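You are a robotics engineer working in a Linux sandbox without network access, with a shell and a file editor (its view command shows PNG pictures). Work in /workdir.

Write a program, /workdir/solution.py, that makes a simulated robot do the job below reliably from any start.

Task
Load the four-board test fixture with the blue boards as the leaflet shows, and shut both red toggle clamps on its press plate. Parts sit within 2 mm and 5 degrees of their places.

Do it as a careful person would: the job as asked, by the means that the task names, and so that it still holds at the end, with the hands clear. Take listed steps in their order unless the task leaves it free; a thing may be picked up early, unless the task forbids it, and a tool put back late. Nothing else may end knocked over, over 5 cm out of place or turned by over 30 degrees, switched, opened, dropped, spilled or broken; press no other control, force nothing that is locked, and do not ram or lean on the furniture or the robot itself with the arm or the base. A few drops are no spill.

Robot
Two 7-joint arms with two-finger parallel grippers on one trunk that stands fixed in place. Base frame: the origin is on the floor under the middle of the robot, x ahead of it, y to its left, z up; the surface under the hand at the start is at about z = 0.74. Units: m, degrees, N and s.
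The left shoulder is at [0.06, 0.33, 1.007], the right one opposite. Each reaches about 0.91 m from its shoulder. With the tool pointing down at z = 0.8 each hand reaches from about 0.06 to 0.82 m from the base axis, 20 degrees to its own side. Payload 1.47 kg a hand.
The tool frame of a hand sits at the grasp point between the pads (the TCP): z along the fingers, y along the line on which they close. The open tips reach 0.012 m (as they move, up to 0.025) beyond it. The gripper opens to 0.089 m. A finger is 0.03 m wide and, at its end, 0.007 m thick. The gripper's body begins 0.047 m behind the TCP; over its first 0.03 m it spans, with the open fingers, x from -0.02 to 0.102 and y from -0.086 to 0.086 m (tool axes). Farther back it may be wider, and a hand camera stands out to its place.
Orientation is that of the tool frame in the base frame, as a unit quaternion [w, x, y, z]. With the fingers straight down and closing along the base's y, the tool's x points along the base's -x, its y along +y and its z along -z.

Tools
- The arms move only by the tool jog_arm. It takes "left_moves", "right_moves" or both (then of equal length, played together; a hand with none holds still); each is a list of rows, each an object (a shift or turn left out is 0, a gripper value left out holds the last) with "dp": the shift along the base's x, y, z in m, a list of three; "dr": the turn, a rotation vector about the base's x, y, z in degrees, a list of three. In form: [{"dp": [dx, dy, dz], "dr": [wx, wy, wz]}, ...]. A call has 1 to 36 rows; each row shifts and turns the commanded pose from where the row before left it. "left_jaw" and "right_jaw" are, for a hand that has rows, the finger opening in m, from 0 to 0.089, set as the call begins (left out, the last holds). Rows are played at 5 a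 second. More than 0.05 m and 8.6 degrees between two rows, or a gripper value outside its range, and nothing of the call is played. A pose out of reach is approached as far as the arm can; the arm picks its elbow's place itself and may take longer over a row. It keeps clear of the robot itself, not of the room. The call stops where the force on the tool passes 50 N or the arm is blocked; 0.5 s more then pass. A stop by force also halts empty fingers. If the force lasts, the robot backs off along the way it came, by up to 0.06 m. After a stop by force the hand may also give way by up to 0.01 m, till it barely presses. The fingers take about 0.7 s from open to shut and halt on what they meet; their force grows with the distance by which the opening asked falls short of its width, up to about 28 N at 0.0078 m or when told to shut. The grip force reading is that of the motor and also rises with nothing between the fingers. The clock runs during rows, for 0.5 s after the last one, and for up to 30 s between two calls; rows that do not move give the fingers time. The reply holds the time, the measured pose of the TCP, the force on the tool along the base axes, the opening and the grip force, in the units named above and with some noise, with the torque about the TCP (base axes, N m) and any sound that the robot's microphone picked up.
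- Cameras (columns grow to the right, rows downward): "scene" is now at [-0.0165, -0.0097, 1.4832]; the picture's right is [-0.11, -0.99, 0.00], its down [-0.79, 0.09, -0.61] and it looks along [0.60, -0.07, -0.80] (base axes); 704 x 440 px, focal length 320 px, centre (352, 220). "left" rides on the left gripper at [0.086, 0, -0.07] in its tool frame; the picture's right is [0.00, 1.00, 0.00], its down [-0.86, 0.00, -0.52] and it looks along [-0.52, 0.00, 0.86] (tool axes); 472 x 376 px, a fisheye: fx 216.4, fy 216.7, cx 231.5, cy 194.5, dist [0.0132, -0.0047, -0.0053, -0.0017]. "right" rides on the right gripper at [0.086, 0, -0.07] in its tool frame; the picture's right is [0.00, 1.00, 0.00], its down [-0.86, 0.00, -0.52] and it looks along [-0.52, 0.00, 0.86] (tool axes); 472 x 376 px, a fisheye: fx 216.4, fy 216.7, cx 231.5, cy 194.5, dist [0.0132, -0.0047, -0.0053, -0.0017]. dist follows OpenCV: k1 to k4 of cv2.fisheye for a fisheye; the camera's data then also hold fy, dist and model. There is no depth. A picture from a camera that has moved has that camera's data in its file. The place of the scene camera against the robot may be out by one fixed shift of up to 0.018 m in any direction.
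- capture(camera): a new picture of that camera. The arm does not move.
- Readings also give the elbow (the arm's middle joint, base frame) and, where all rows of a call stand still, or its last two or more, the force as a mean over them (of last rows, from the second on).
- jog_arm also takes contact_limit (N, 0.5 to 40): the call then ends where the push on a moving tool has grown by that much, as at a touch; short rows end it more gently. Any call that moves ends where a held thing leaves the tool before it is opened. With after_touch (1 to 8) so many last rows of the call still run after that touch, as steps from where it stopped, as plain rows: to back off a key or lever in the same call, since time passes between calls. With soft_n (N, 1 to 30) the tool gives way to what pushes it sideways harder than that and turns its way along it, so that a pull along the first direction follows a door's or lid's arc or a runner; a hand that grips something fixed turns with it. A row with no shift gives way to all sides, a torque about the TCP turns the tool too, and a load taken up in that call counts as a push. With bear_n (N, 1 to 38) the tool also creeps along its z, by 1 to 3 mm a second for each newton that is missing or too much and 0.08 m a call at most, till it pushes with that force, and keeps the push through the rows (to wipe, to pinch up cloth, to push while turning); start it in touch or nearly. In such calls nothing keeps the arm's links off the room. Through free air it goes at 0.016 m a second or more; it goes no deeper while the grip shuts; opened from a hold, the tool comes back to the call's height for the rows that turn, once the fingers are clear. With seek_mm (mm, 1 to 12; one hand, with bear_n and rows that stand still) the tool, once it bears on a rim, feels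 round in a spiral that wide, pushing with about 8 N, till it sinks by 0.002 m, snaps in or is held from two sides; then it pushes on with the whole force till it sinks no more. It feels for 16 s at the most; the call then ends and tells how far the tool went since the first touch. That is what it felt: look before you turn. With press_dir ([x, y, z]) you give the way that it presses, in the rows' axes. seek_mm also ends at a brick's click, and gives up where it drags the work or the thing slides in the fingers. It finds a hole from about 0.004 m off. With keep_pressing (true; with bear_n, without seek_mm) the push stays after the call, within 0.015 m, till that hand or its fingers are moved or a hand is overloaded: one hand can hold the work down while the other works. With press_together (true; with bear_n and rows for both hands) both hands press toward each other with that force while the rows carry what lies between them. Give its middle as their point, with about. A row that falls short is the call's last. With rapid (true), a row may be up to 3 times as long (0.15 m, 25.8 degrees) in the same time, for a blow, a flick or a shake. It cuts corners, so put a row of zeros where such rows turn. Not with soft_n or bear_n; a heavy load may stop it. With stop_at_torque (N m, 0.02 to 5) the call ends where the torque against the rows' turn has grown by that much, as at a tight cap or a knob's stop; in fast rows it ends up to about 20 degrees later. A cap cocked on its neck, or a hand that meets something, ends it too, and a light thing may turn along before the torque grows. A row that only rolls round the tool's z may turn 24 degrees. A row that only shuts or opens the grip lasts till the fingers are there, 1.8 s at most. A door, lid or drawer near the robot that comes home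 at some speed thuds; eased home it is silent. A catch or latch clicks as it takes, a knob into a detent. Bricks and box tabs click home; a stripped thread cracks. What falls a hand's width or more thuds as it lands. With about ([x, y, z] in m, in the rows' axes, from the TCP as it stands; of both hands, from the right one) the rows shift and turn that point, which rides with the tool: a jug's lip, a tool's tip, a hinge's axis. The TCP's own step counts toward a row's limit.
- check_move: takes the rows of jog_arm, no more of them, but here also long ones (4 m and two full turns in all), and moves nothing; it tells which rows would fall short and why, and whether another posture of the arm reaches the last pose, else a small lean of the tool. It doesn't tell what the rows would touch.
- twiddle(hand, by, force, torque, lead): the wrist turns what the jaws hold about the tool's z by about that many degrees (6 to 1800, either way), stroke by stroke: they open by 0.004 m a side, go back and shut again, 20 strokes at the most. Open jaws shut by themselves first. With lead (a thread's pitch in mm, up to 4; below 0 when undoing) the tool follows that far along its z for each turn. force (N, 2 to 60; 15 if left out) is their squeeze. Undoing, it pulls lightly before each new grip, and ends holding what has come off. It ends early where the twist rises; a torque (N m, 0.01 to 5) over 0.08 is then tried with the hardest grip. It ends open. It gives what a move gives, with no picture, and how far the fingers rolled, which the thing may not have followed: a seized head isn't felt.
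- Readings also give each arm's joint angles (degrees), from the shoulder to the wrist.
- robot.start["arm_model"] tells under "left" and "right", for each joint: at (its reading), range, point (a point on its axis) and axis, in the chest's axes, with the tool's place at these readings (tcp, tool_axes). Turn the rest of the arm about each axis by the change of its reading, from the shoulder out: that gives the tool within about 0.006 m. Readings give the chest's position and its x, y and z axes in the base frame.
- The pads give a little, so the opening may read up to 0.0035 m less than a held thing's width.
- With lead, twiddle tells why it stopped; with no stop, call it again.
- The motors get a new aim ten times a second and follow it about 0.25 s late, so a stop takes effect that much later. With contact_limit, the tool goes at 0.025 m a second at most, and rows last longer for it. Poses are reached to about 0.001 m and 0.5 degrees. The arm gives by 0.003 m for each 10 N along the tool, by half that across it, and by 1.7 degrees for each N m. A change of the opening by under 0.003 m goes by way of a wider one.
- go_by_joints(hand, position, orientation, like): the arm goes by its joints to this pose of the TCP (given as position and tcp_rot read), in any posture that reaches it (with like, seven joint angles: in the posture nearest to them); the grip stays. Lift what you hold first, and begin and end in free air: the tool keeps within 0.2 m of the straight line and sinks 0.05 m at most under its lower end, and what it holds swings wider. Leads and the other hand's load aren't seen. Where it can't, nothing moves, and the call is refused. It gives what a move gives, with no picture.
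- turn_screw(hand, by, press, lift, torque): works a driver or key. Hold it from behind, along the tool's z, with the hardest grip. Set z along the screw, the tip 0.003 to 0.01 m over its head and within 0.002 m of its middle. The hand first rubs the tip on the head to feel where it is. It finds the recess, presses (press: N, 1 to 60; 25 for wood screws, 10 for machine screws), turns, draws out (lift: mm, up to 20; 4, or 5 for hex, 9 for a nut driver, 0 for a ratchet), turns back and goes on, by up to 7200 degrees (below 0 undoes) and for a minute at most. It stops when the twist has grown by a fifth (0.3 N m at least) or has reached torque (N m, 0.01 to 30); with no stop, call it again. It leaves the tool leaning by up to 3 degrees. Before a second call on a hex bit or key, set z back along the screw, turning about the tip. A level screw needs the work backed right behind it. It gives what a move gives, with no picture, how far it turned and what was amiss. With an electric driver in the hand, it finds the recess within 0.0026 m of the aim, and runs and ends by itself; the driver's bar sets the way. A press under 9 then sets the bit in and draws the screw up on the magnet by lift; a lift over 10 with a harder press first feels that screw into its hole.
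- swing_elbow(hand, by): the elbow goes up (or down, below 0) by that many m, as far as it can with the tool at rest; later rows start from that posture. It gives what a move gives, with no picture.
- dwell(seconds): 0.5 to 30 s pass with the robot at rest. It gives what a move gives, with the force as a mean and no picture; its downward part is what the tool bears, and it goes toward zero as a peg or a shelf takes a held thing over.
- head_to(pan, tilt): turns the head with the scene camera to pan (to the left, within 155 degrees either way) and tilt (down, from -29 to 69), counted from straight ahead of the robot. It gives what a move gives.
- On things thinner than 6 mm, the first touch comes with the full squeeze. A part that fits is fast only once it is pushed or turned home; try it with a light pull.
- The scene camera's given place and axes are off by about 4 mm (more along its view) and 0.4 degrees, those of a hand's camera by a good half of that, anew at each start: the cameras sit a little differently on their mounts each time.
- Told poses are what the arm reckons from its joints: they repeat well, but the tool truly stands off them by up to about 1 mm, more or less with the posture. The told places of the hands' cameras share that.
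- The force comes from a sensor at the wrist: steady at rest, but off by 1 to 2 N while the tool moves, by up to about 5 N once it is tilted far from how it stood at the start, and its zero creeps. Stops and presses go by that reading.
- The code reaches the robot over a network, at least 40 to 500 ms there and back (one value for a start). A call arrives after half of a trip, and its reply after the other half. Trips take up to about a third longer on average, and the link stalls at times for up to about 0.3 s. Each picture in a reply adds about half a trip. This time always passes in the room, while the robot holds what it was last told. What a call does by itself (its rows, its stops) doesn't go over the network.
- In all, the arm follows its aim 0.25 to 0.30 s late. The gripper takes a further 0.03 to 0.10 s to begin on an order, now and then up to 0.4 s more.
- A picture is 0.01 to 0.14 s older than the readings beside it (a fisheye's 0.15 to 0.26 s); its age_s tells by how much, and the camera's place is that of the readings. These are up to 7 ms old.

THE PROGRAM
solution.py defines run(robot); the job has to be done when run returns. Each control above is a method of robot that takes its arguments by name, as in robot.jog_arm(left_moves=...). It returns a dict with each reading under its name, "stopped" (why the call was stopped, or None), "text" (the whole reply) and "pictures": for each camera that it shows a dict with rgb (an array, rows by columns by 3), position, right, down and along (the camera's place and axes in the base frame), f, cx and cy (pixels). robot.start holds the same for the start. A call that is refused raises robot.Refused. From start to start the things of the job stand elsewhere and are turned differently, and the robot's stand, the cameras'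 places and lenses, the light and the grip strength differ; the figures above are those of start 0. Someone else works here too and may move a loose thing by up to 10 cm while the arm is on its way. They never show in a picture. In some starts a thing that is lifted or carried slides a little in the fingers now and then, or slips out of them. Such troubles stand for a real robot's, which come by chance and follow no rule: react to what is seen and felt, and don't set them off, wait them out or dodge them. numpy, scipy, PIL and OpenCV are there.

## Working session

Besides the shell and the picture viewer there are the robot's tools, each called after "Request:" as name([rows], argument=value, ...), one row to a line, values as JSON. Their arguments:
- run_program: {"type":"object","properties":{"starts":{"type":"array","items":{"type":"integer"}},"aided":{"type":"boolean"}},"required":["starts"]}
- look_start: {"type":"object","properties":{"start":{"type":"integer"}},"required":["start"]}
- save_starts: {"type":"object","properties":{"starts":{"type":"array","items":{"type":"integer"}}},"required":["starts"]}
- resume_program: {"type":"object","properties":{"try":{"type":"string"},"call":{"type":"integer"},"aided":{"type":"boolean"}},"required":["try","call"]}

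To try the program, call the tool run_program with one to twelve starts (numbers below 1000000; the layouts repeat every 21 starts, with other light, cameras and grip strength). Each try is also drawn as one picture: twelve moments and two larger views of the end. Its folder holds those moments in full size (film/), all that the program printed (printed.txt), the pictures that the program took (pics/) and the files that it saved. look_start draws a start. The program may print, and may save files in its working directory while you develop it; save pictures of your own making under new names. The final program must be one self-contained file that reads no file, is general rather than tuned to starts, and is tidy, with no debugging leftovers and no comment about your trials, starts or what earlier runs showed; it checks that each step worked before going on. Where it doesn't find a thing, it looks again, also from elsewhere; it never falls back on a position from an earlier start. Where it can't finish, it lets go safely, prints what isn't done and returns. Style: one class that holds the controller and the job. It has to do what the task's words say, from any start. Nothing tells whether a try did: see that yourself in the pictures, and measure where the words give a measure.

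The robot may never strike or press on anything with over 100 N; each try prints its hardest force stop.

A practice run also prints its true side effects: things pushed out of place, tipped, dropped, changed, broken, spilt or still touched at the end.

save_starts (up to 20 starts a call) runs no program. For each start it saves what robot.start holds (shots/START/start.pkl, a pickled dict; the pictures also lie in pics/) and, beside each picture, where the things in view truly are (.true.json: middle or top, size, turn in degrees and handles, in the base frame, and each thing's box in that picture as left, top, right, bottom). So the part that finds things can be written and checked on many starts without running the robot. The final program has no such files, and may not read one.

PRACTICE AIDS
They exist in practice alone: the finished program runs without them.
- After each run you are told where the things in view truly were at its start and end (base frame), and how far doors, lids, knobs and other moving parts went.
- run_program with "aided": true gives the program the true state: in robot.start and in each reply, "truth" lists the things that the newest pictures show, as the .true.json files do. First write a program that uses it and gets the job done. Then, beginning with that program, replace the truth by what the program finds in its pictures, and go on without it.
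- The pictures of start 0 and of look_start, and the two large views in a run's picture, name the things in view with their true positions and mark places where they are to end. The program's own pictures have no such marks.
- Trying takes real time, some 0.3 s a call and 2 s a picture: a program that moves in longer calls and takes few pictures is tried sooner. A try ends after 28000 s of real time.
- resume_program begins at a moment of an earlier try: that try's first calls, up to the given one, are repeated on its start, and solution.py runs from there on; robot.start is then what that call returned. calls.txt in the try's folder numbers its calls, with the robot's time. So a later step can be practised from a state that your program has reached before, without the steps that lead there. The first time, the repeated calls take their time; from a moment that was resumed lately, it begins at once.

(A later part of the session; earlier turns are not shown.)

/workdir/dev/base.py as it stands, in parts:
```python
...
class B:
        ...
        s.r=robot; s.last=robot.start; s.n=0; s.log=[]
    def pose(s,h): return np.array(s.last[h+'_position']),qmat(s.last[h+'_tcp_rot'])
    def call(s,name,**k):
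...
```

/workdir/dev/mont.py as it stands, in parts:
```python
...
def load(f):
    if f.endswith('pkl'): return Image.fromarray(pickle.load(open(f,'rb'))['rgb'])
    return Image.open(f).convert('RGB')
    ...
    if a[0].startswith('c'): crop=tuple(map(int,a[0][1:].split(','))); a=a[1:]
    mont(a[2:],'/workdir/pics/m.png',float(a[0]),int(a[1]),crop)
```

```bash
cd /workdir; cut -c1-200 runs/005_start1/printed.txt | head -22; python3 - <<'EOF'
import pickle,glob,os
for f in sorted(glob.glob('runs/005_start1/*.pkl'),key=os.path.getmtime):
    d=pickle.load(open(f,'rb'))['reading']; h='left' if 'nest' in f else 'right'
    print(os.path.basename(f),d['time'],d[h+'_joint angles'],d[h+'_elbow'],[v for k,v in d.items() if 'allow' in k])
EOF
```

```text
left t 1.9 at [0.3997 0.4008 1.0501] err [-0.3  0.8  0.1] 0.16 F [-0.2, 0.1, 0.1] w 0.0887 stop None []
right t 4.0 at [ 0.5997 -0.0994  1.0506] err [-0.3  0.6  0.6] 0.16 F [0.1, 0.2, 0.6] w 0.0887 stop None []
right t 6.6 at [0.7582 0.0774 1.0072] err [-31.8 -34.6   7.2] 6.39 F [0.3, 0.6, 0.1] w 0.0887 stop None []
right t 8.8 at [0.7898 0.0315 1.0003] err [-0.2 -0.5  0.3] 0.4 F [-0.2, 0.9, 0.9] w 0.0887 stop None []
right t 11.0 at [ 0.7899 -0.0487  0.9996] err [-0.1 -0.7 -0.4] 0.4 F [-0.2, 0.8, 0.9] w 0.0887 stop None []
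right t 13.1 at [ 0.7899 -0.0557  0.9198] err [-0.1  0.3 -0.2] 0.18 F [-0.1, 0.5, 0.3] w 0.0887 stop None []
right t 15.3 at [0.7902 0.0236 0.9202] err [ 0.2 -0.4  0.2] 0.12 F [-0.1, 0.9, 1.0] w 0.0887 stop None []
right t 18.1 at [6.995e-01 5.000e-04 9.490e-01] err [-0.5  0.5 -1. ] 0.15 F [-0.1, 0.5, 0.0] w 0.0887 stop None []
right t 19.9 at [6.908e-01 1.000e-04 8.417e-01] err [0.8 0.1 1.7] 0.26 F [-0.2, 0.2, 0.6] w 0.0887 stop None []
right t 23.1 at [ 6.592e-01 -3.000e-04  9.285e-01] err [-0.8 -0.3 -1.5] 0.5 F [-0.1, 0.2, 0.0] w 0.0887 stop None []
right t 25.5 at [ 0.6394 -0.1003  0.9506] err [-0.6 -0.3  0.6] 0.11 F [-0.1, 0.0, 0.0] w 0.0887 stop None []
right t 28.1 at [ 0.601  -0.1595  0.9301] err [1.  0.5 0.1] 0.27 F [0.1, 0.6, 0.3] w 0.0887 stop None []
right t 30.3 at [ 0.6095 -0.1699  0.8607] err [-0.5  0.1  0.7] 0.2 F [-0.3, 0.5, 0.7] w 0.0887 stop None []
right t 32.4 at [ 0.5998 -0.2003  0.9497] err [-0.2 -0.3 -0.3] 0.23 F [-0.1, 0.7, 0.1] w 0.0887 stop None []
right t 34.3 at [ 0.7607 -0.2981  0.9207] err [0.7 1.9 0.7] 0.35 F [-0.2, 1.2, 0.8] w 0.0887 stop None []
right t 36.0 at [ 0.7696 -0.3011  0.8496] err [-0.4 -1.1 -0.4] 0.34 F [0.1, 0.6, 0.3] w 0.0887 stop None []
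right t 38.3 at [ 0.5991 -0.3298  0.9196] err [-0.9  0.2 -0.4] 0.47 F [-0.2, 0.1, 0.0] w 0.0887 stop None []
right t 40.2 at [ 0.5311 -0.3376  0.8806] err [ 1.1 -0.6  0.6] 0.41 F [0.0, -0.2, -0.2] w 0.0887 stop None []
right t 43.8 at [ 0.5131 -0.3362  0.8789] err [13.1  0.8 -1.1] 40.78 F [-0.3, -0.3, -0.2] w 0.0887 stop None []
right t 46.2 at [ 0.513  -0.3388  0.8785] err [11.  -1.8 28.5] 71.42 F [-0.2, 0.1, -0.3] w 0.0887 stop None []
right t 48.3 at [ 0.507  -0.3351  0.862 ] err [ 5.   1.9 12. ] 13.41 F [-0.3, 0.1, 0.0] w 0.0887 stop stopped in row 4 (right hand): the arm was blocked (upper arm on something outside); the commanded
right t 50.8 at [ 0.5065 -0.3303  0.861 ] err [66.5  6.7 11. ] 56.7 F [0.2, -0.2, -0.2] w 0.0887 stop stopped in row 2 (right hand): the arm was blocked (upper arm on something outside); the commanded
leaf0.pkl 6.6 [41.6, 64.9, -30.1, 25.0, 9.6, 63.9, -147.0] [0.2901, -0.1611, 1.0901] [[320.0, -30.0]]
leaf1.pkl 8.8 [43.3, 53.7, -27.3, 51.3, 1.8, 43.1, -147.5] [0.2691, -0.1671, 1.1431] [[340.0, -30.0]]
leaf2.pkl 11.0 [41.3, 42.2, -26.3, 71.8, 0.3, 32.0, -153.4] [0.2491, -0.194, 1.1918] [[360.0, -40.0]]
leaf3.pkl 13.1 [42.6, 47.0, -27.8, 78.4, 4.3, 21.7, -154.1] [0.2581, -0.1821, 1.173] [[360.0, -50.0]]
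leaf4.pkl 15.3 [45.1, 55.8, -28.3, 61.9, 2.3, 31.4, -146.1] [0.2671, -0.1569, 1.1331] [[340.0, -40.0]]
fix0.pkl 19.9 [32.8, 63.8, -14.0, 40.0, 12.8, 77.3, -156.5] [0.307, -0.1861, 1.0909] [[340.0, -20.0]]
fix1.pkl 23.1 [35.1, 50.8, -13.8, 49.0, 11.0, 81.4, -155.1] [0.279, -0.1908, 1.1529] [[340.0, -20.0]]
fix2.pkl 25.5 [34.7, 32.6, -18.5, 76.5, 10.2, 72.6, -164.1] [0.2341, -0.2301, 1.2271] [[360.0, -10.0]]
clamp0.pkl 28.1 [46.3, 7.1, -28.2, 127.2, -19.2, 19.2, -144.4] [0.1341, -0.2879, 1.2921] [[360.0, -30.0]]
clamp1.pkl 30.3 [51.4, 18.6, -37.1, 132.0, -24.4, -0.8, -136.4] [0.168, -0.2462, 1.271] [[360.0, -70.0]]
post0.pkl 36.0 [-2.7, 37.9, 5.4, 95.8, -13.7, 17.0, -167.0] [0.281, -0.3351, 1.2061] [[360.0, -30.0]]
plate0.pkl 40.2 [-18.2, 22.8, 20.1, 101.3, -7.2, 77.8, -175.5] [0.2171, -0.3621, 1.2581] [[360.0, 0.0]]
plate1.pkl 43.8 [-52.8, 95.6, 112.9, 106.9, -87.2, 133.4, -175.0] [0.2761, -0.5348, 0.999] [[350.0, 0.0]]
plate2.pkl 46.2 [-52.3, 97.1, 114.0, 106.5, -88.3, 135.2, -175.4] [0.277, -0.5333, 0.9921] [[350.0, 0.0]]
plate3.pkl 48.3 [-62.9, 99.3, 111.8, 116.6, -87.3, 122.6, -165.0] [0.2369, -0.568, 0.979] [[340.0, -10.0]]
plate4.pkl 50.8 [-60.9, 104.0, 114.7, 117.3, -90.6, 126.5, -164.2] [0.2418, -0.5599, 0.957] [[340.0, -10.0]]
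board0.pkl 56.0 [-29.6, 95.0, 96.5, 128.0, -89.9, 97.9, -81.8] [0.3399, -0.4292, 0.9869] [[250.0, -90.0]]
board1.pkl 59.0 [-29.4, 95.1, 96.6, 127.8, -89.9, 98.2, -126.9] [0.34, -0.428, 0.9871] [[300.0, -40.0]]
board2.pkl 61.8 [-29.5, 95.3, 96.7, 128.3, -90.5, 98.4, -175.6] [0.3398, -0.4279, 0.986] [[350.0, 0.0]]
board3.pkl 63.3 [-29.4, 95.3, 96.7, 128.3, -90.5, 98.4, -175.5] [0.3398, -0.4279, 0.986] [[350.0, 0.0]]
board4.pkl 66.3 [-9.7, 94.1, 97.8, 111.1, -89.7, 121.4, -175.2] [0.357, -0.328, 0.9929] [[350.0, 0.0]]
board5.pkl 67.9 [-9.7, 94.1, 97.8, 111.1, -89.7, 121.4, -175.2] [0.357, -0.328, 0.9929] [[350.0, 0.0]]
board6.pkl 72.2 [-30.7, 98.7, 94.0, 147.0, -121.3, 107.2, -79.1] [0.3361, -0.433, 0.9661] [[260.0, -100.0]]
nest0.pkl 77.8 [129.6, -52.2, -115.9, 88.6, -39.8, 94.2, -159.1] [0.253, 0.4892, 1.1678] [[20.0, -350.0]]
nest1.pkl 80.7 [101.9, -46.8, -103.1, 124.2, -56.6, 58.4, -170.8] [0.1558, 0.536, 1.1991] [[10.0, -360.0]]
nest2.pkl 82.9 [100.3, -90.1, -82.5, 121.1, -86.0, 96.4, -175.4] [0.1641, 0.6092, 1.0132] [[0.0, -350.0]]
nest3.pkl 84.6 [100.4, -90.0, -82.6, 121.0, -86.0, 96.4, -175.4] [0.1638, 0.6087, 1.0142] [[0.0, -350.0]]
nest5.pkl 86.1 [100.4, -90.0, -82.6, 121.0, -86.0, 96.4, -175.4] [0.1638, 0.6087, 1.0142] [[0.0, -350.0]]
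nest6.pkl 87.6 [101.4, -96.2, -79.6, 121.2, -90.2, 102.3, -175.5] [0.169, 0.6058, 0.9849] [[0.0, -350.0]]
nest4.pkl 89.3 [101.3, -96.1, -79.6, 121.3, -90.1, 102.3, -175.5] [0.1679, 0.606, 0.9849] [[0.0, -350.0]]
```

View /workdir/runs/005_start1/film.png

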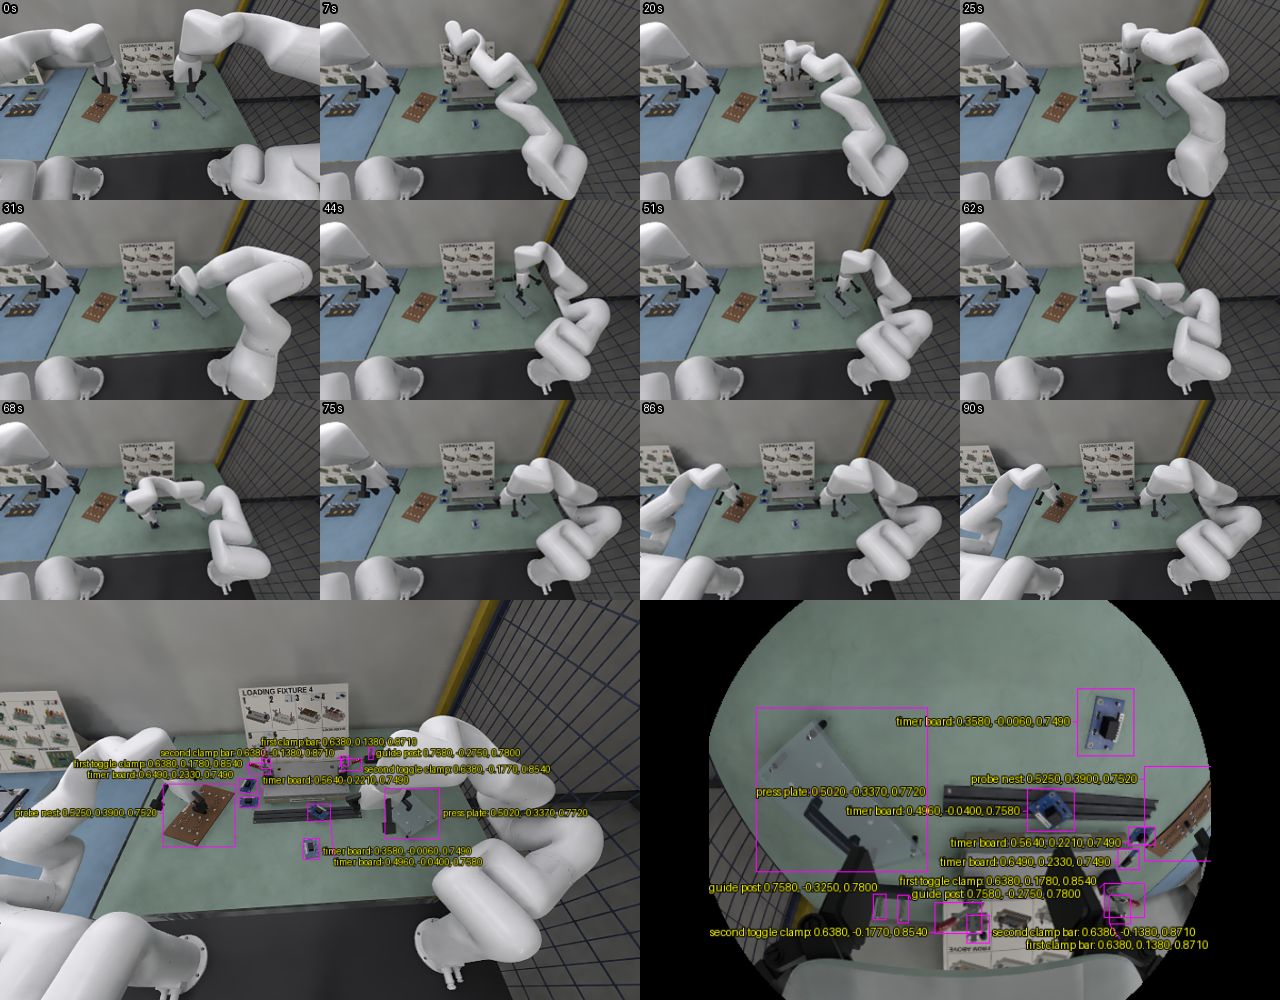

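```bash
cd /workdir; cat > dev/cam.py <<'EOF'
import numpy as np, pickle, cv2
from PIL import Image
def load(f): return pickle.load(open(f,'rb'))
def axes(p):
    R=np.array([p['right'],p['down'],p['along']],float).T
    u,_,v=np.linalg.svd(R); return u@v
def proj(p,X):
    c=(np.asarray(X,float)-np.array(p['position']))@axes(p)
    if 'dist' not in p:
        return np.stack([p['cx']+p['f']*c[...,0]/c[...,2],p['cy']+p['f']*c[...,1]/c[...,2]],-1)
    r=np.hypot(c[...,0],c[...,1])+1e-12; t=np.arctan2(r,c[...,2]); k=p['dist']; t2=t*t
    d=t*(1+t2*(k[0]+t2*(k[1]+t2*(k[2]+t2*k[3]))))/r
    return np.stack([p['cx']+p['f']*d*c[...,0],p['cy']+p['fy']*d*c[...,1]],-1)
def ray(p,uv):
    uv=np.asarray(uv,float)
    x=(uv[...,0]-p['cx'])/p['f']; y=(uv[...,1]-p['cy'])/p.get('fy',p['f'])
    if 'dist' not in p: d=np.stack([x,y,np.ones_like(x)],-1)
    else:
        td=np.hypot(x,y)+1e-12; t=td.copy(); k=p['dist']
        for _ in range(10):
            t2=t*t; t=td/(1+t2*(k[0]+t2*(k[1]+t2*(k[2]+t2*k[3]))))
        d=np.stack([np.sin(t)*x/td,np.sin(t)*y/td,np.cos(t)],-1)
    d=d@axes(p).T
    return d/np.linalg.norm(d,axis=-1,keepdims=True)
def onz(p,uv,z):
    d=ray(p,uv); o=np.array(p['position']); return o+d*((z-o[2])/d[...,2])[...,None]
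def rect(p,o,ex,ey,w,h,res):
    """plane picture: column along ex, row along -ey, centred on o"""
    nx,ny=int(round(w/res)),int(round(h/res))
    a=(np.arange(nx)-(nx-1)/2)*res; b=-(np.arange(ny)-(ny-1)/2)*res
    X=np.array(o)+a[None,:,None]*np.array(ex)+b[:,None,None]*np.array(ey)
    uv=proj(p,X).astype(np.float32)
    return cv2.remap(np.ascontiguousarray(p['rgb']),uv[...,0],uv[...,1],cv2.INTER_CUBIC)
def tri(ps,uvs):
    A=np.zeros((3,3));b=np.zeros(3)
    for p,uv in zip(ps,uvs):
        d=ray(p,uv);M=np.eye(3)-np.outer(d,d);A+=M;b+=M@np.array(p['position'])
    return np.linalg.solve(A,b)
def save(ims,cols=2,f='/workdir/pics/m.png'):
    w=max(i.shape[1] for i in ims);h=max(i.shape[0] for i in ims);cols=min(cols,len(ims))
    W=np.zeros((h*((len(ims)+cols-1)//cols),w*cols,3),np.uint8)
    for k,i in enumerate(ims):
        if i.ndim==2: i=np.dstack([i]*3)
        W[(k//cols)*h:(k//cols)*h+i.shape[0],(k%cols)*w:(k%cols)*w+i.shape[1]]=i
    Image.fromarray(W).save(f)
def grid(im,res,step=0.01,col=(255,255,0)):
    im=im.copy();h,w=im.shape[:2]
    for i in range(-30,31):
        x=int(round((w-1)/2+i*step/res));y=int(round((h-1)/2-i*step/res))
        for j in range(-30,31):
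            yy=int(round((h-1)/2-j*step/res))
            if 0<=x<w and 0<=yy<h: im[max(0,yy-1):yy+2,x]=col; im[yy,max(0,x-1):x+2]=col
        if 0<=x<w: cv2.putText(im,f'{i*step*1000:.0f}',(x-8,10),0,0.35,col)
        if 0<=y<h: cv2.putText(im,f'{i*step*1000:.0f}',(0,y+4),0,0.35,col)
    return im
EOF
python3 - <<'EOF'
import sys; sys.path.insert(0,'dev')
from cam import *
R='runs/005_start1/'
ims=[]
for n in ['leaf3','leaf4']:
    p=load(R+n+'.pkl')
    im=np.rot90(p['rgb'],2)[110:376,60:410]
    ims.append(cv2.resize(im,None,fx=4,fy=4,interpolation=cv2.INTER_CUBIC)[:800])
save(ims,1)
EOF
```

```text
(no output)
```

View /workdir/pics/m.png

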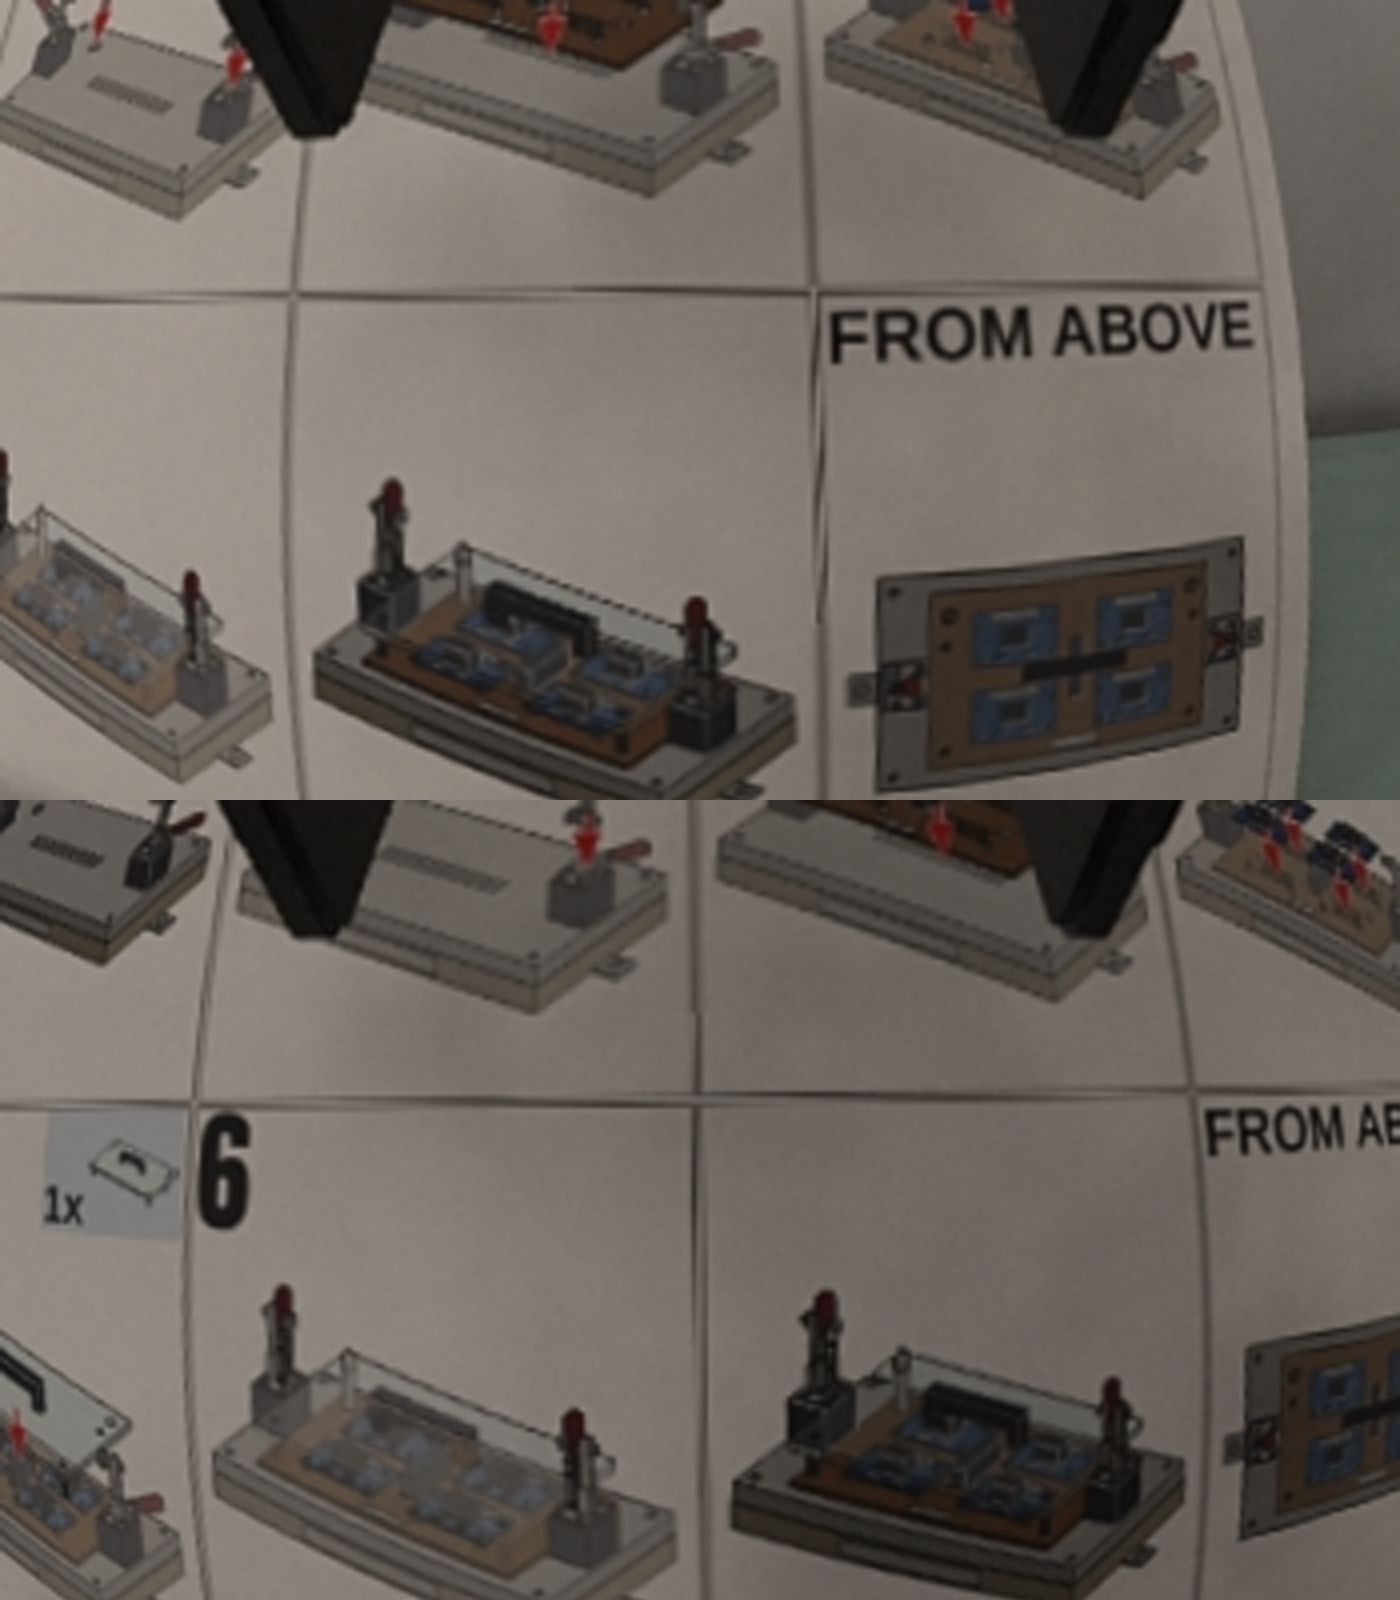

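```bash
cd /workdir; python3 - <<'EOF'
import sys; sys.path.insert(0,'dev')
from cam import *
R='runs/005_start1/'
ims=[]
for n in ['board0','board1','board2','board4','board6']:
    p=load(R+n+'.pkl')
    uv=proj(p,[0.358,-0.006,0.745]).astype(int)
    x0,y0=uv[0]-70,uv[1]-70
    print(n,x0,y0)
    im=p['rgb'][y0:y0+130,x0:x0+140]
    ims.append(cv2.resize(im,None,fx=4,fy=4,interpolation=cv2.INTER_CUBIC))
p=load(R+'post0.pkl')
uv=proj(p,[0.758,-0.3,0.78]).astype(int);x0,y0=uv[0]-70,uv[1]-55; print(x0,y0)
ims.append(cv2.resize(p['rgb'][y0:y0+130,x0:x0+140],None,fx=4,fy=4,interpolation=cv2.INTER_CUBIC))
save(ims,3)
EOF
```

```text
board0 161 144
board1 161 145
board2 160 145
board4 175 172
board6 162 105
164 89
```

View /workdir/pics/m.png

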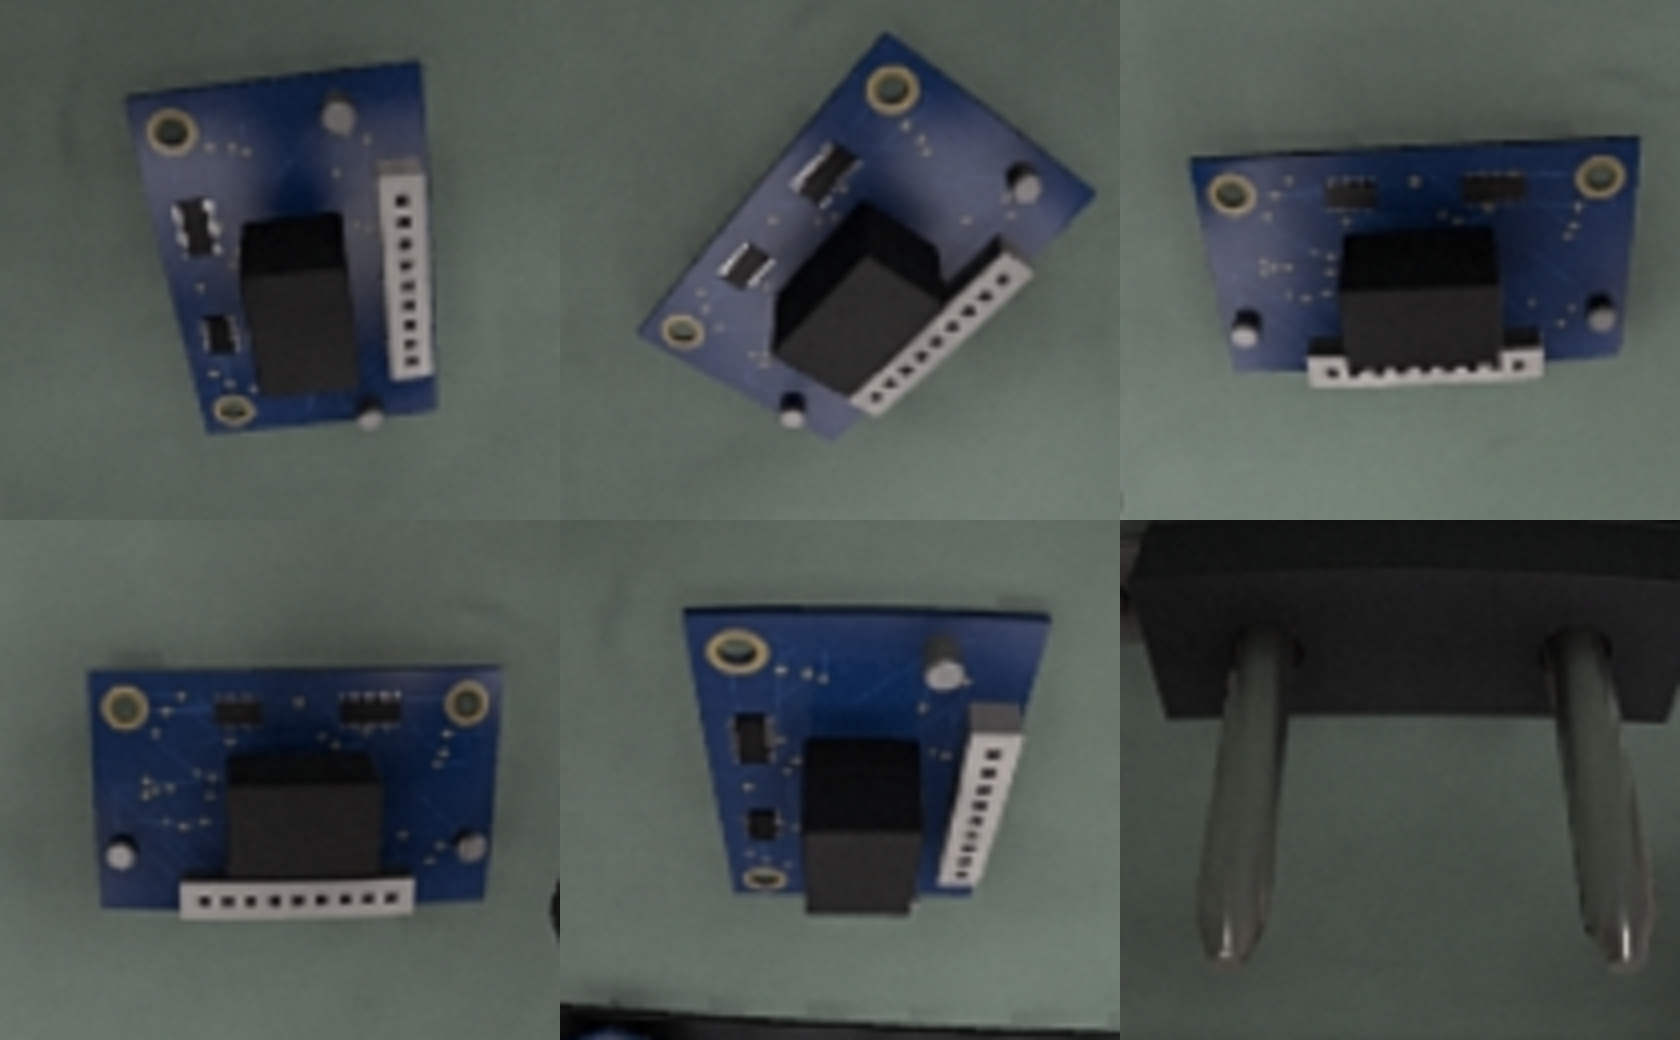

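```bash
cd /workdir; cat >> dev/cam.py <<'EOF'
from scipy.optimize import least_squares
from scipy.spatial.transform import Rotation as Rot
def corr(p,e):
    """camera with its mounting error e=(shift in camera axes, rotvec) applied"""
    A=axes(p); q=dict(p); q['position']=np.array(p['position'])+A@e[:3]
    A=A@Rot.from_rotvec(e[3:]).as_matrix(); q['right'],q['down'],q['along']=A.T; return q
def ba(obs,e0=None,fit=True):
    """obs: list of (pic,{name:uv})"""
    names=sorted({n for _,o in obs for n in o}); names=[n for n in names if sum(n in o for _,o in obs)>1]
    X0=np.array([tri([p for p,o in obs if n in o],[o[n] for p,o in obs if n in o]) for n in names])
    e0=np.zeros(6) if e0 is None else e0
    def res(x):
        e=x[:6]; X=x[6:].reshape(-1,3); r=[(e-e0)/np.array([.003]*3+[.005]*3)*(0.3 if fit else 1e3)]
        for p,o in obs:
            q=corr(p,e); idx=[i for i,n in enumerate(names) if n in o]
            r.append((proj(q,X[idx])-np.array([o[names[i]] for i in idx])).ravel())
        return np.concatenate(r)
    s=least_squares(res,np.r_[e0,X0.ravel()],x_scale=1e-3,loss='soft_l1',f_scale=0.5)
    print('rms',np.sqrt(np.mean(s.fun[6:]**2)),'e',np.round(s.x[:3]*1e3,2),np.round(np.degrees(s.x[3:6]),2))
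    return s.x[:6],dict(zip(names,s.x[6:].reshape(-1,3)))
EOF
python3 - <<'EOF'
import sys; sys.path.insert(0,'dev')
from cam import *
R='runs/005_start1/'
N='hA hB c0 c1 c2 c3 r0 r1 r2 r3 k0 k1 k2 k3 capA capB'.split()
D={'board0':((161,144),(0,0),[(171,131),(234,410),(127,97),(419,62),(438,408),(208,433),(241,276),(350,267),(358,390),(261,396),(381,177),(425,173),(433,377),(392,380),(339,119),(370,419)]),
'board1':((161,145),(560,0),[(892,90),(683,330),(886,32),(1096,193),(835,442),(638,330),(864,254),(943,304),(852,396),(772,353),(1003,251),(1033,271),(877,415),(850,400),(1026,187),(793,418)]),
'board2':((160,145),(1120,0),[(1599,177),(1232,194),(1640,137),(1620,354),(1235,372),(1191,157),(1504,283),(1498,367),(1348,373),(1340,288),(1543,348),(1543,380),(1310,388),(1308,356),(1602,320),(1245,335)]),
'board4':((175,172),(0,520),[(466,704),(125,708),(502,666),(485,899),(102,908),(89,671),(381,782),(378,877),(230,880),(227,785),(415,878),(413,913),(181,919),(180,882),(471,848),(120,856)]),
'board6':((162,105),(560,520),[(737,652),(765,879),(684,613),(1050,620),(970,893),(735,891),(802,830),(922,832),(910,913),(807,913),(969,731),(1022,734),(977,886),(940,885),(944,675)])}
obs=[(load(R+n+'.pkl'),{k:np.array(o)+(np.array(u)-po+.5)/4-.5 for k,u in zip(N,us)}) for n,(o,po,us) in D.items()]
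e,X=ba(obs)
np.save('dev/e_s1_right.npy',e)
c=np.mean([X[f'c{i}'] for i in range(4)],0); ex=X['hB']-X['hA']; a=np.arctan2(ex[1],ex[0]); print(c,np.degrees(a))
M=Rot.from_euler('z',a).as_matrix()
for k in N: print(k,np.round(M.T@(X[k]-[c[0],c[1],.74])*1e3,1))
EOF
```

```text
rms 0.3440754459883499 e [-3.33 -0.35  0.07] [ 0.33  0.03 -0.07]
[ 0.35838357 -0.0065987   0.73914614] 7.465373610271737
hA [-29.7 -16.4   0. ]
hB [ 30.  -16.4  -0.2]
c0 [-36.2 -22.7  -0.8]
c1 [-36.3  22.5  -0.5]
c2 [36.3 23.  -1. ]
c3 [ 36.1 -22.8  -1.1]
r0 [-12.2  -8.   15.8]
r1 [-12.1   8.3  15.9]
r2 [12.   8.2 16.1]
r3 [12.1 -8.  15.8]
k0 [-20.7  14.2   5.4]
k1 [-20.8  21.2   5.8]
k2 [21.  21.2  5.8]
k3 [20.7 14.2  5.6]
capA [-31.    9.4   4.7]
capB [31.3  9.5  4.6]
```

```bash
cd /workdir; python3 - <<'EOF'
import sys; sys.path.insert(0,'dev')
from cam import *
R='runs/005_start1/'
ims=[]
for n in ['nest0','nest1','nest2','nest5']:
    p=load(R+n+'.pkl')
    im=p['rgb'][60:290,80:380]
    ims.append(cv2.resize(im,None,fx=3,fy=3,interpolation=cv2.INTER_CUBIC))
save(ims,2)
EOF
```

```text
(no output)
```

View /workdir/pics/m.png

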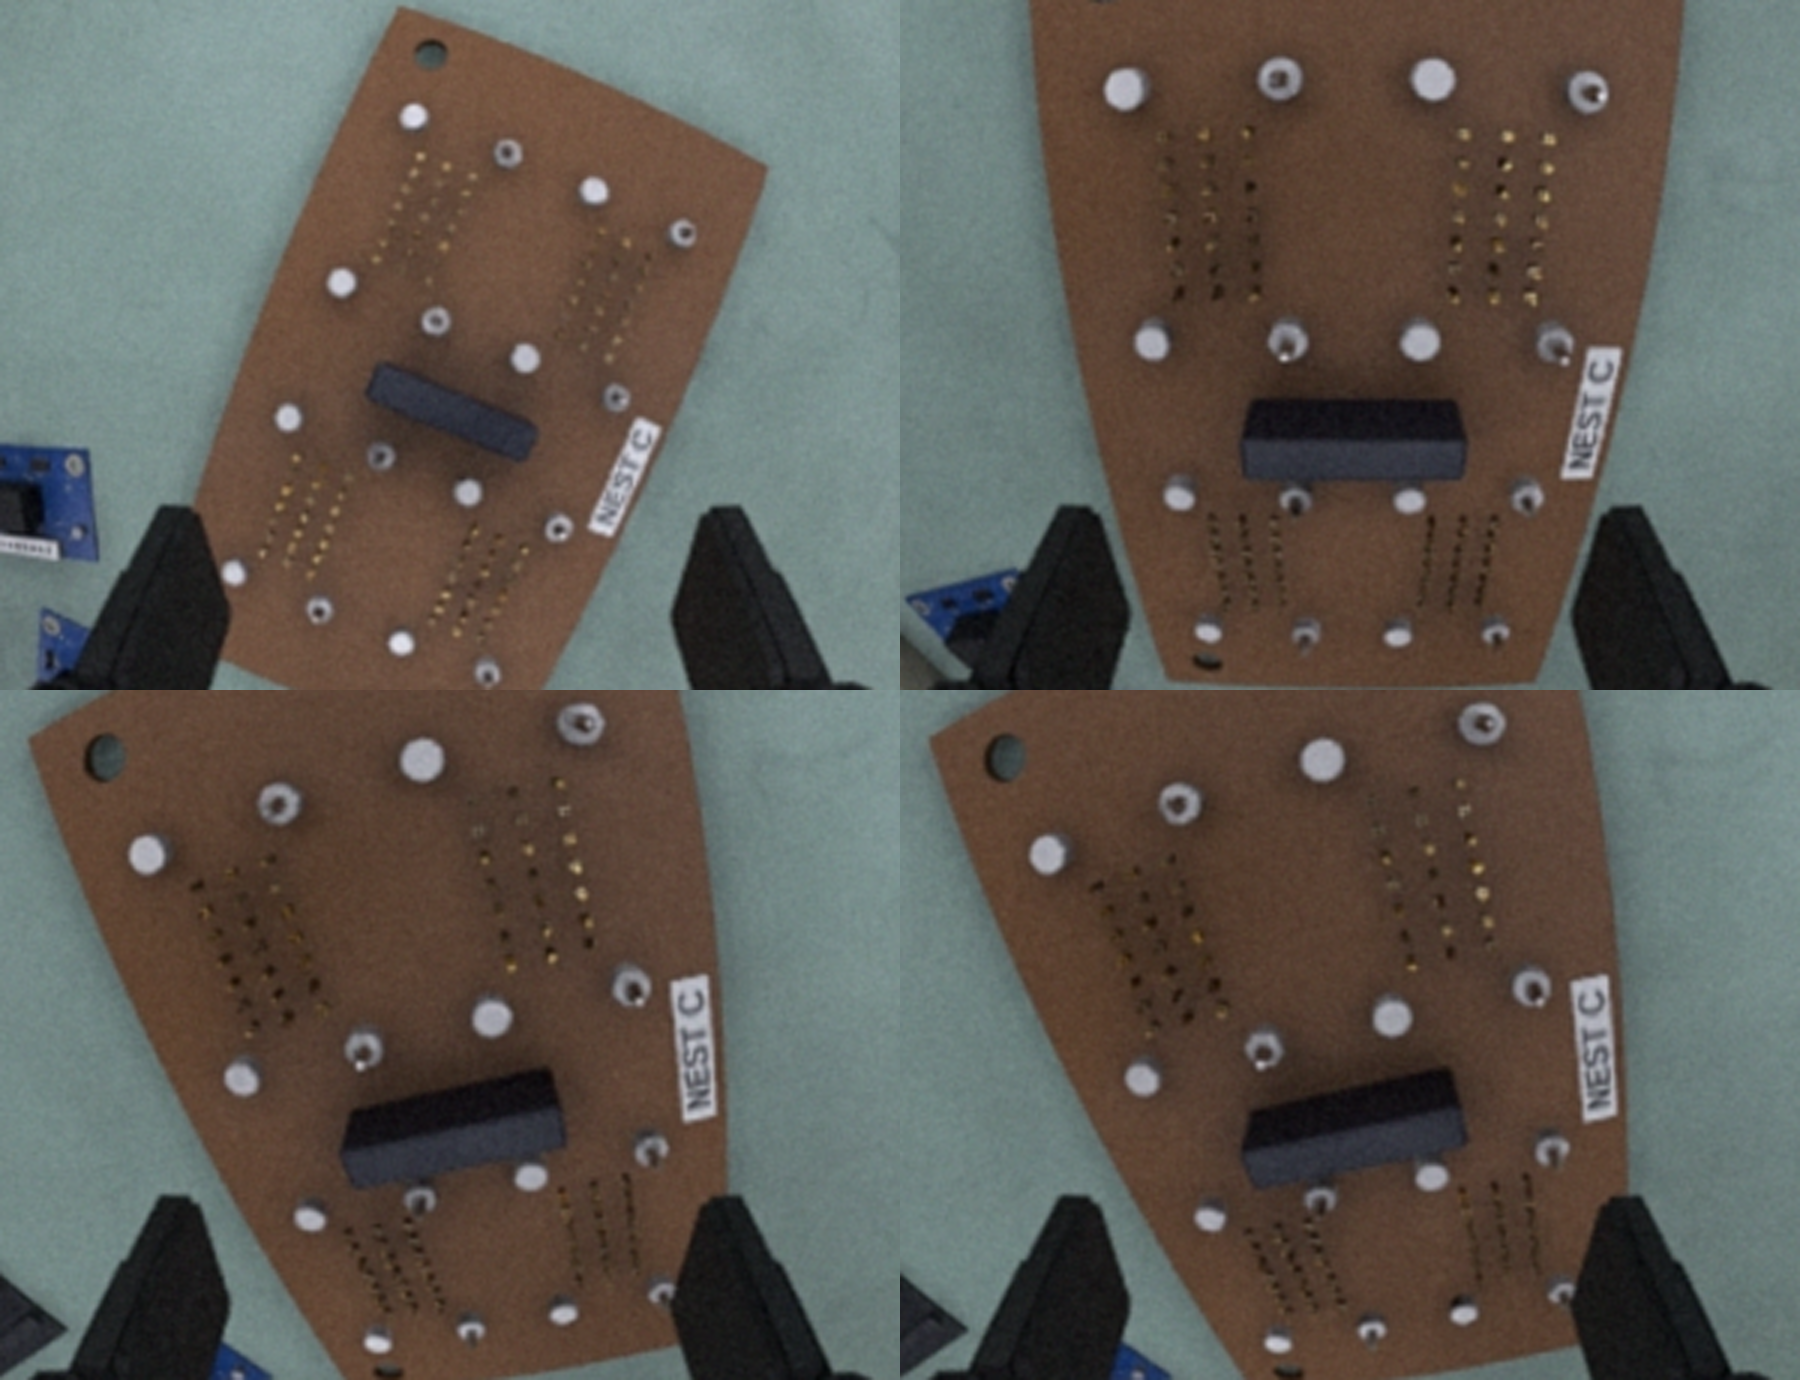

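```bash
cd /workdir; python3 - <<'EOF'
import sys; sys.path.insert(0,'dev')
from cam import *
R='runs/005_start1/'
N=[f'd{i}{j}' for i in range(4) for j in range(4)]
D={'nest0':((80,60),(0,0),dict(zip(N,[(413,116),(508,153),(594,190),(682,233),(342,282),(435,320),(525,358),(615,398),(288,417),(380,456),(468,492),(559,528),(233,573),(319,609),(401,643),(487,672)]),h0=(431,55),c0=(400,7),c1=(768,167),g0=(382,366),g1=(538,432),g2=(526,461),g3=(367,396))),
'nest1':((80,60),(900,0),dict(zip(N,[(1124,89),(1280,78),(1433,79),(1589,92),(1151,343),(1288,342),(1420,342),(1556,345),(1179,496),(1295,499),(1409,500),(1528,497),(1208,632),(1305,634),(1398,636),(1496,633)]),h1=(1208,663),c2=(1536,682),c3=(1168,681),g0=(1242,438),g1=(1466,438),g2=(1465,479),g3=(1245,479),t0=(1600,95),t1=(1566,360),t2=(1285,358))),
'nest2':((80,60),(0,690),dict(zip(N,[(146,855),(279,804),(422,760),(582,723),(241,1079),(363,1049),(492,1018),(632,986),(310,1219),(420,1199),(531,1177),(652,1150),(377,1342),(471,1330),(564,1314),(663,1294)]),h0=(105,758),c0=(28,739),g0=(343,1152),g1=(561,1108),g2=(566,1143),g3=(354,1188),t1=(641,1000),t2=(360,1066))),
}
obs=[(load(R+n+'.pkl'),{k:np.array(o)+(np.array(u)-po+.5)/3-.5 for k,u in us.items()}) for n,(o,po,us) in D.items()]
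e,X=ba(obs)
c=np.mean([X[n] for n in N],0); ex=sum(X[f'd0{j}']-X[f'd3{j}'] for j in range(4)); a=np.arctan2(ex[1],ex[0]); print(c,np.degrees(a))
M=Rot.from_euler('z',a).as_matrix()
f=lambda x:np.round(M.T@(x-[c[0],c[1],.74])*1e3,1)
for k in X: print(k,f(X[k]))
for p,o in obs:
    for k in ['c0','c1','c2','c3','h0','h1']:
        if k in o: print(k,f(onz(corr(p,e),o[k],X['h0'][2])))
ims=[]
for n in ['fix0','fix1','fix2','clamp0','clamp1','plate0']:
    p=load(R+n+'.pkl')
    ims.append(cv2.resize(p['rgb'][:320],None,fx=1.8,fy=1.8,interpolation=cv2.INTER_CUBIC))
save(ims,2)
EOF
```

```text
rms 0.20132208170917792 e [1.65 1.11 0.38] [-0.27  0.05 -0.11]
[0.52649013 0.39060544 0.75198379] 157.55911045188728
c0 [116.6  67.7   7.3]
d00 [79.3 46.1 12.1]
d01 [79.4 14.6 12.6]
d02 [ 79.5 -14.6  12.5]
d03 [ 79.6 -45.9  12.3]
d10 [22.8 46.1 12.3]
d11 [22.8 14.8 12.4]
d12 [ 22.8 -14.7  11.8]
d13 [ 22.6 -46.3  11.2]
d20 [-22.6  46.1  11.8]
d21 [-22.6  14.8  11.9]
d22 [-22.4 -14.7  12.2]
d23 [-22.4 -46.5  11.7]
d30 [-80.4  46.5  11.1]
d31 [-79.6  14.8  11.6]
d32 [-80.1 -14.9  11.6]
d33 [-78.7 -46.1  12.7]
g0 [ 4.8 24.3 24. ]
g1 [  4.4 -25.3  23.6]
g2 [ -4.2 -25.2  26. ]
g3 [-4.5 24.4 26.4]
h0 [103.6  50.8   6.1]
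t1 [ 23.  -46.3  19.5]
t2 [22.5 14.6 19.6]
c0 [117.   67.9   6.1]
c1 [117.8 -68.2   6.1]
h0 [103.7  50.9   6.1]
c2 [-118.8  -69.3    6.1]
c3 [-119.6   68.7    6.1]
h1 [-105.7   51.     6.1]
c0 [117.   68.6   6.1]
h0 [103.6  50.8   6.1]
```

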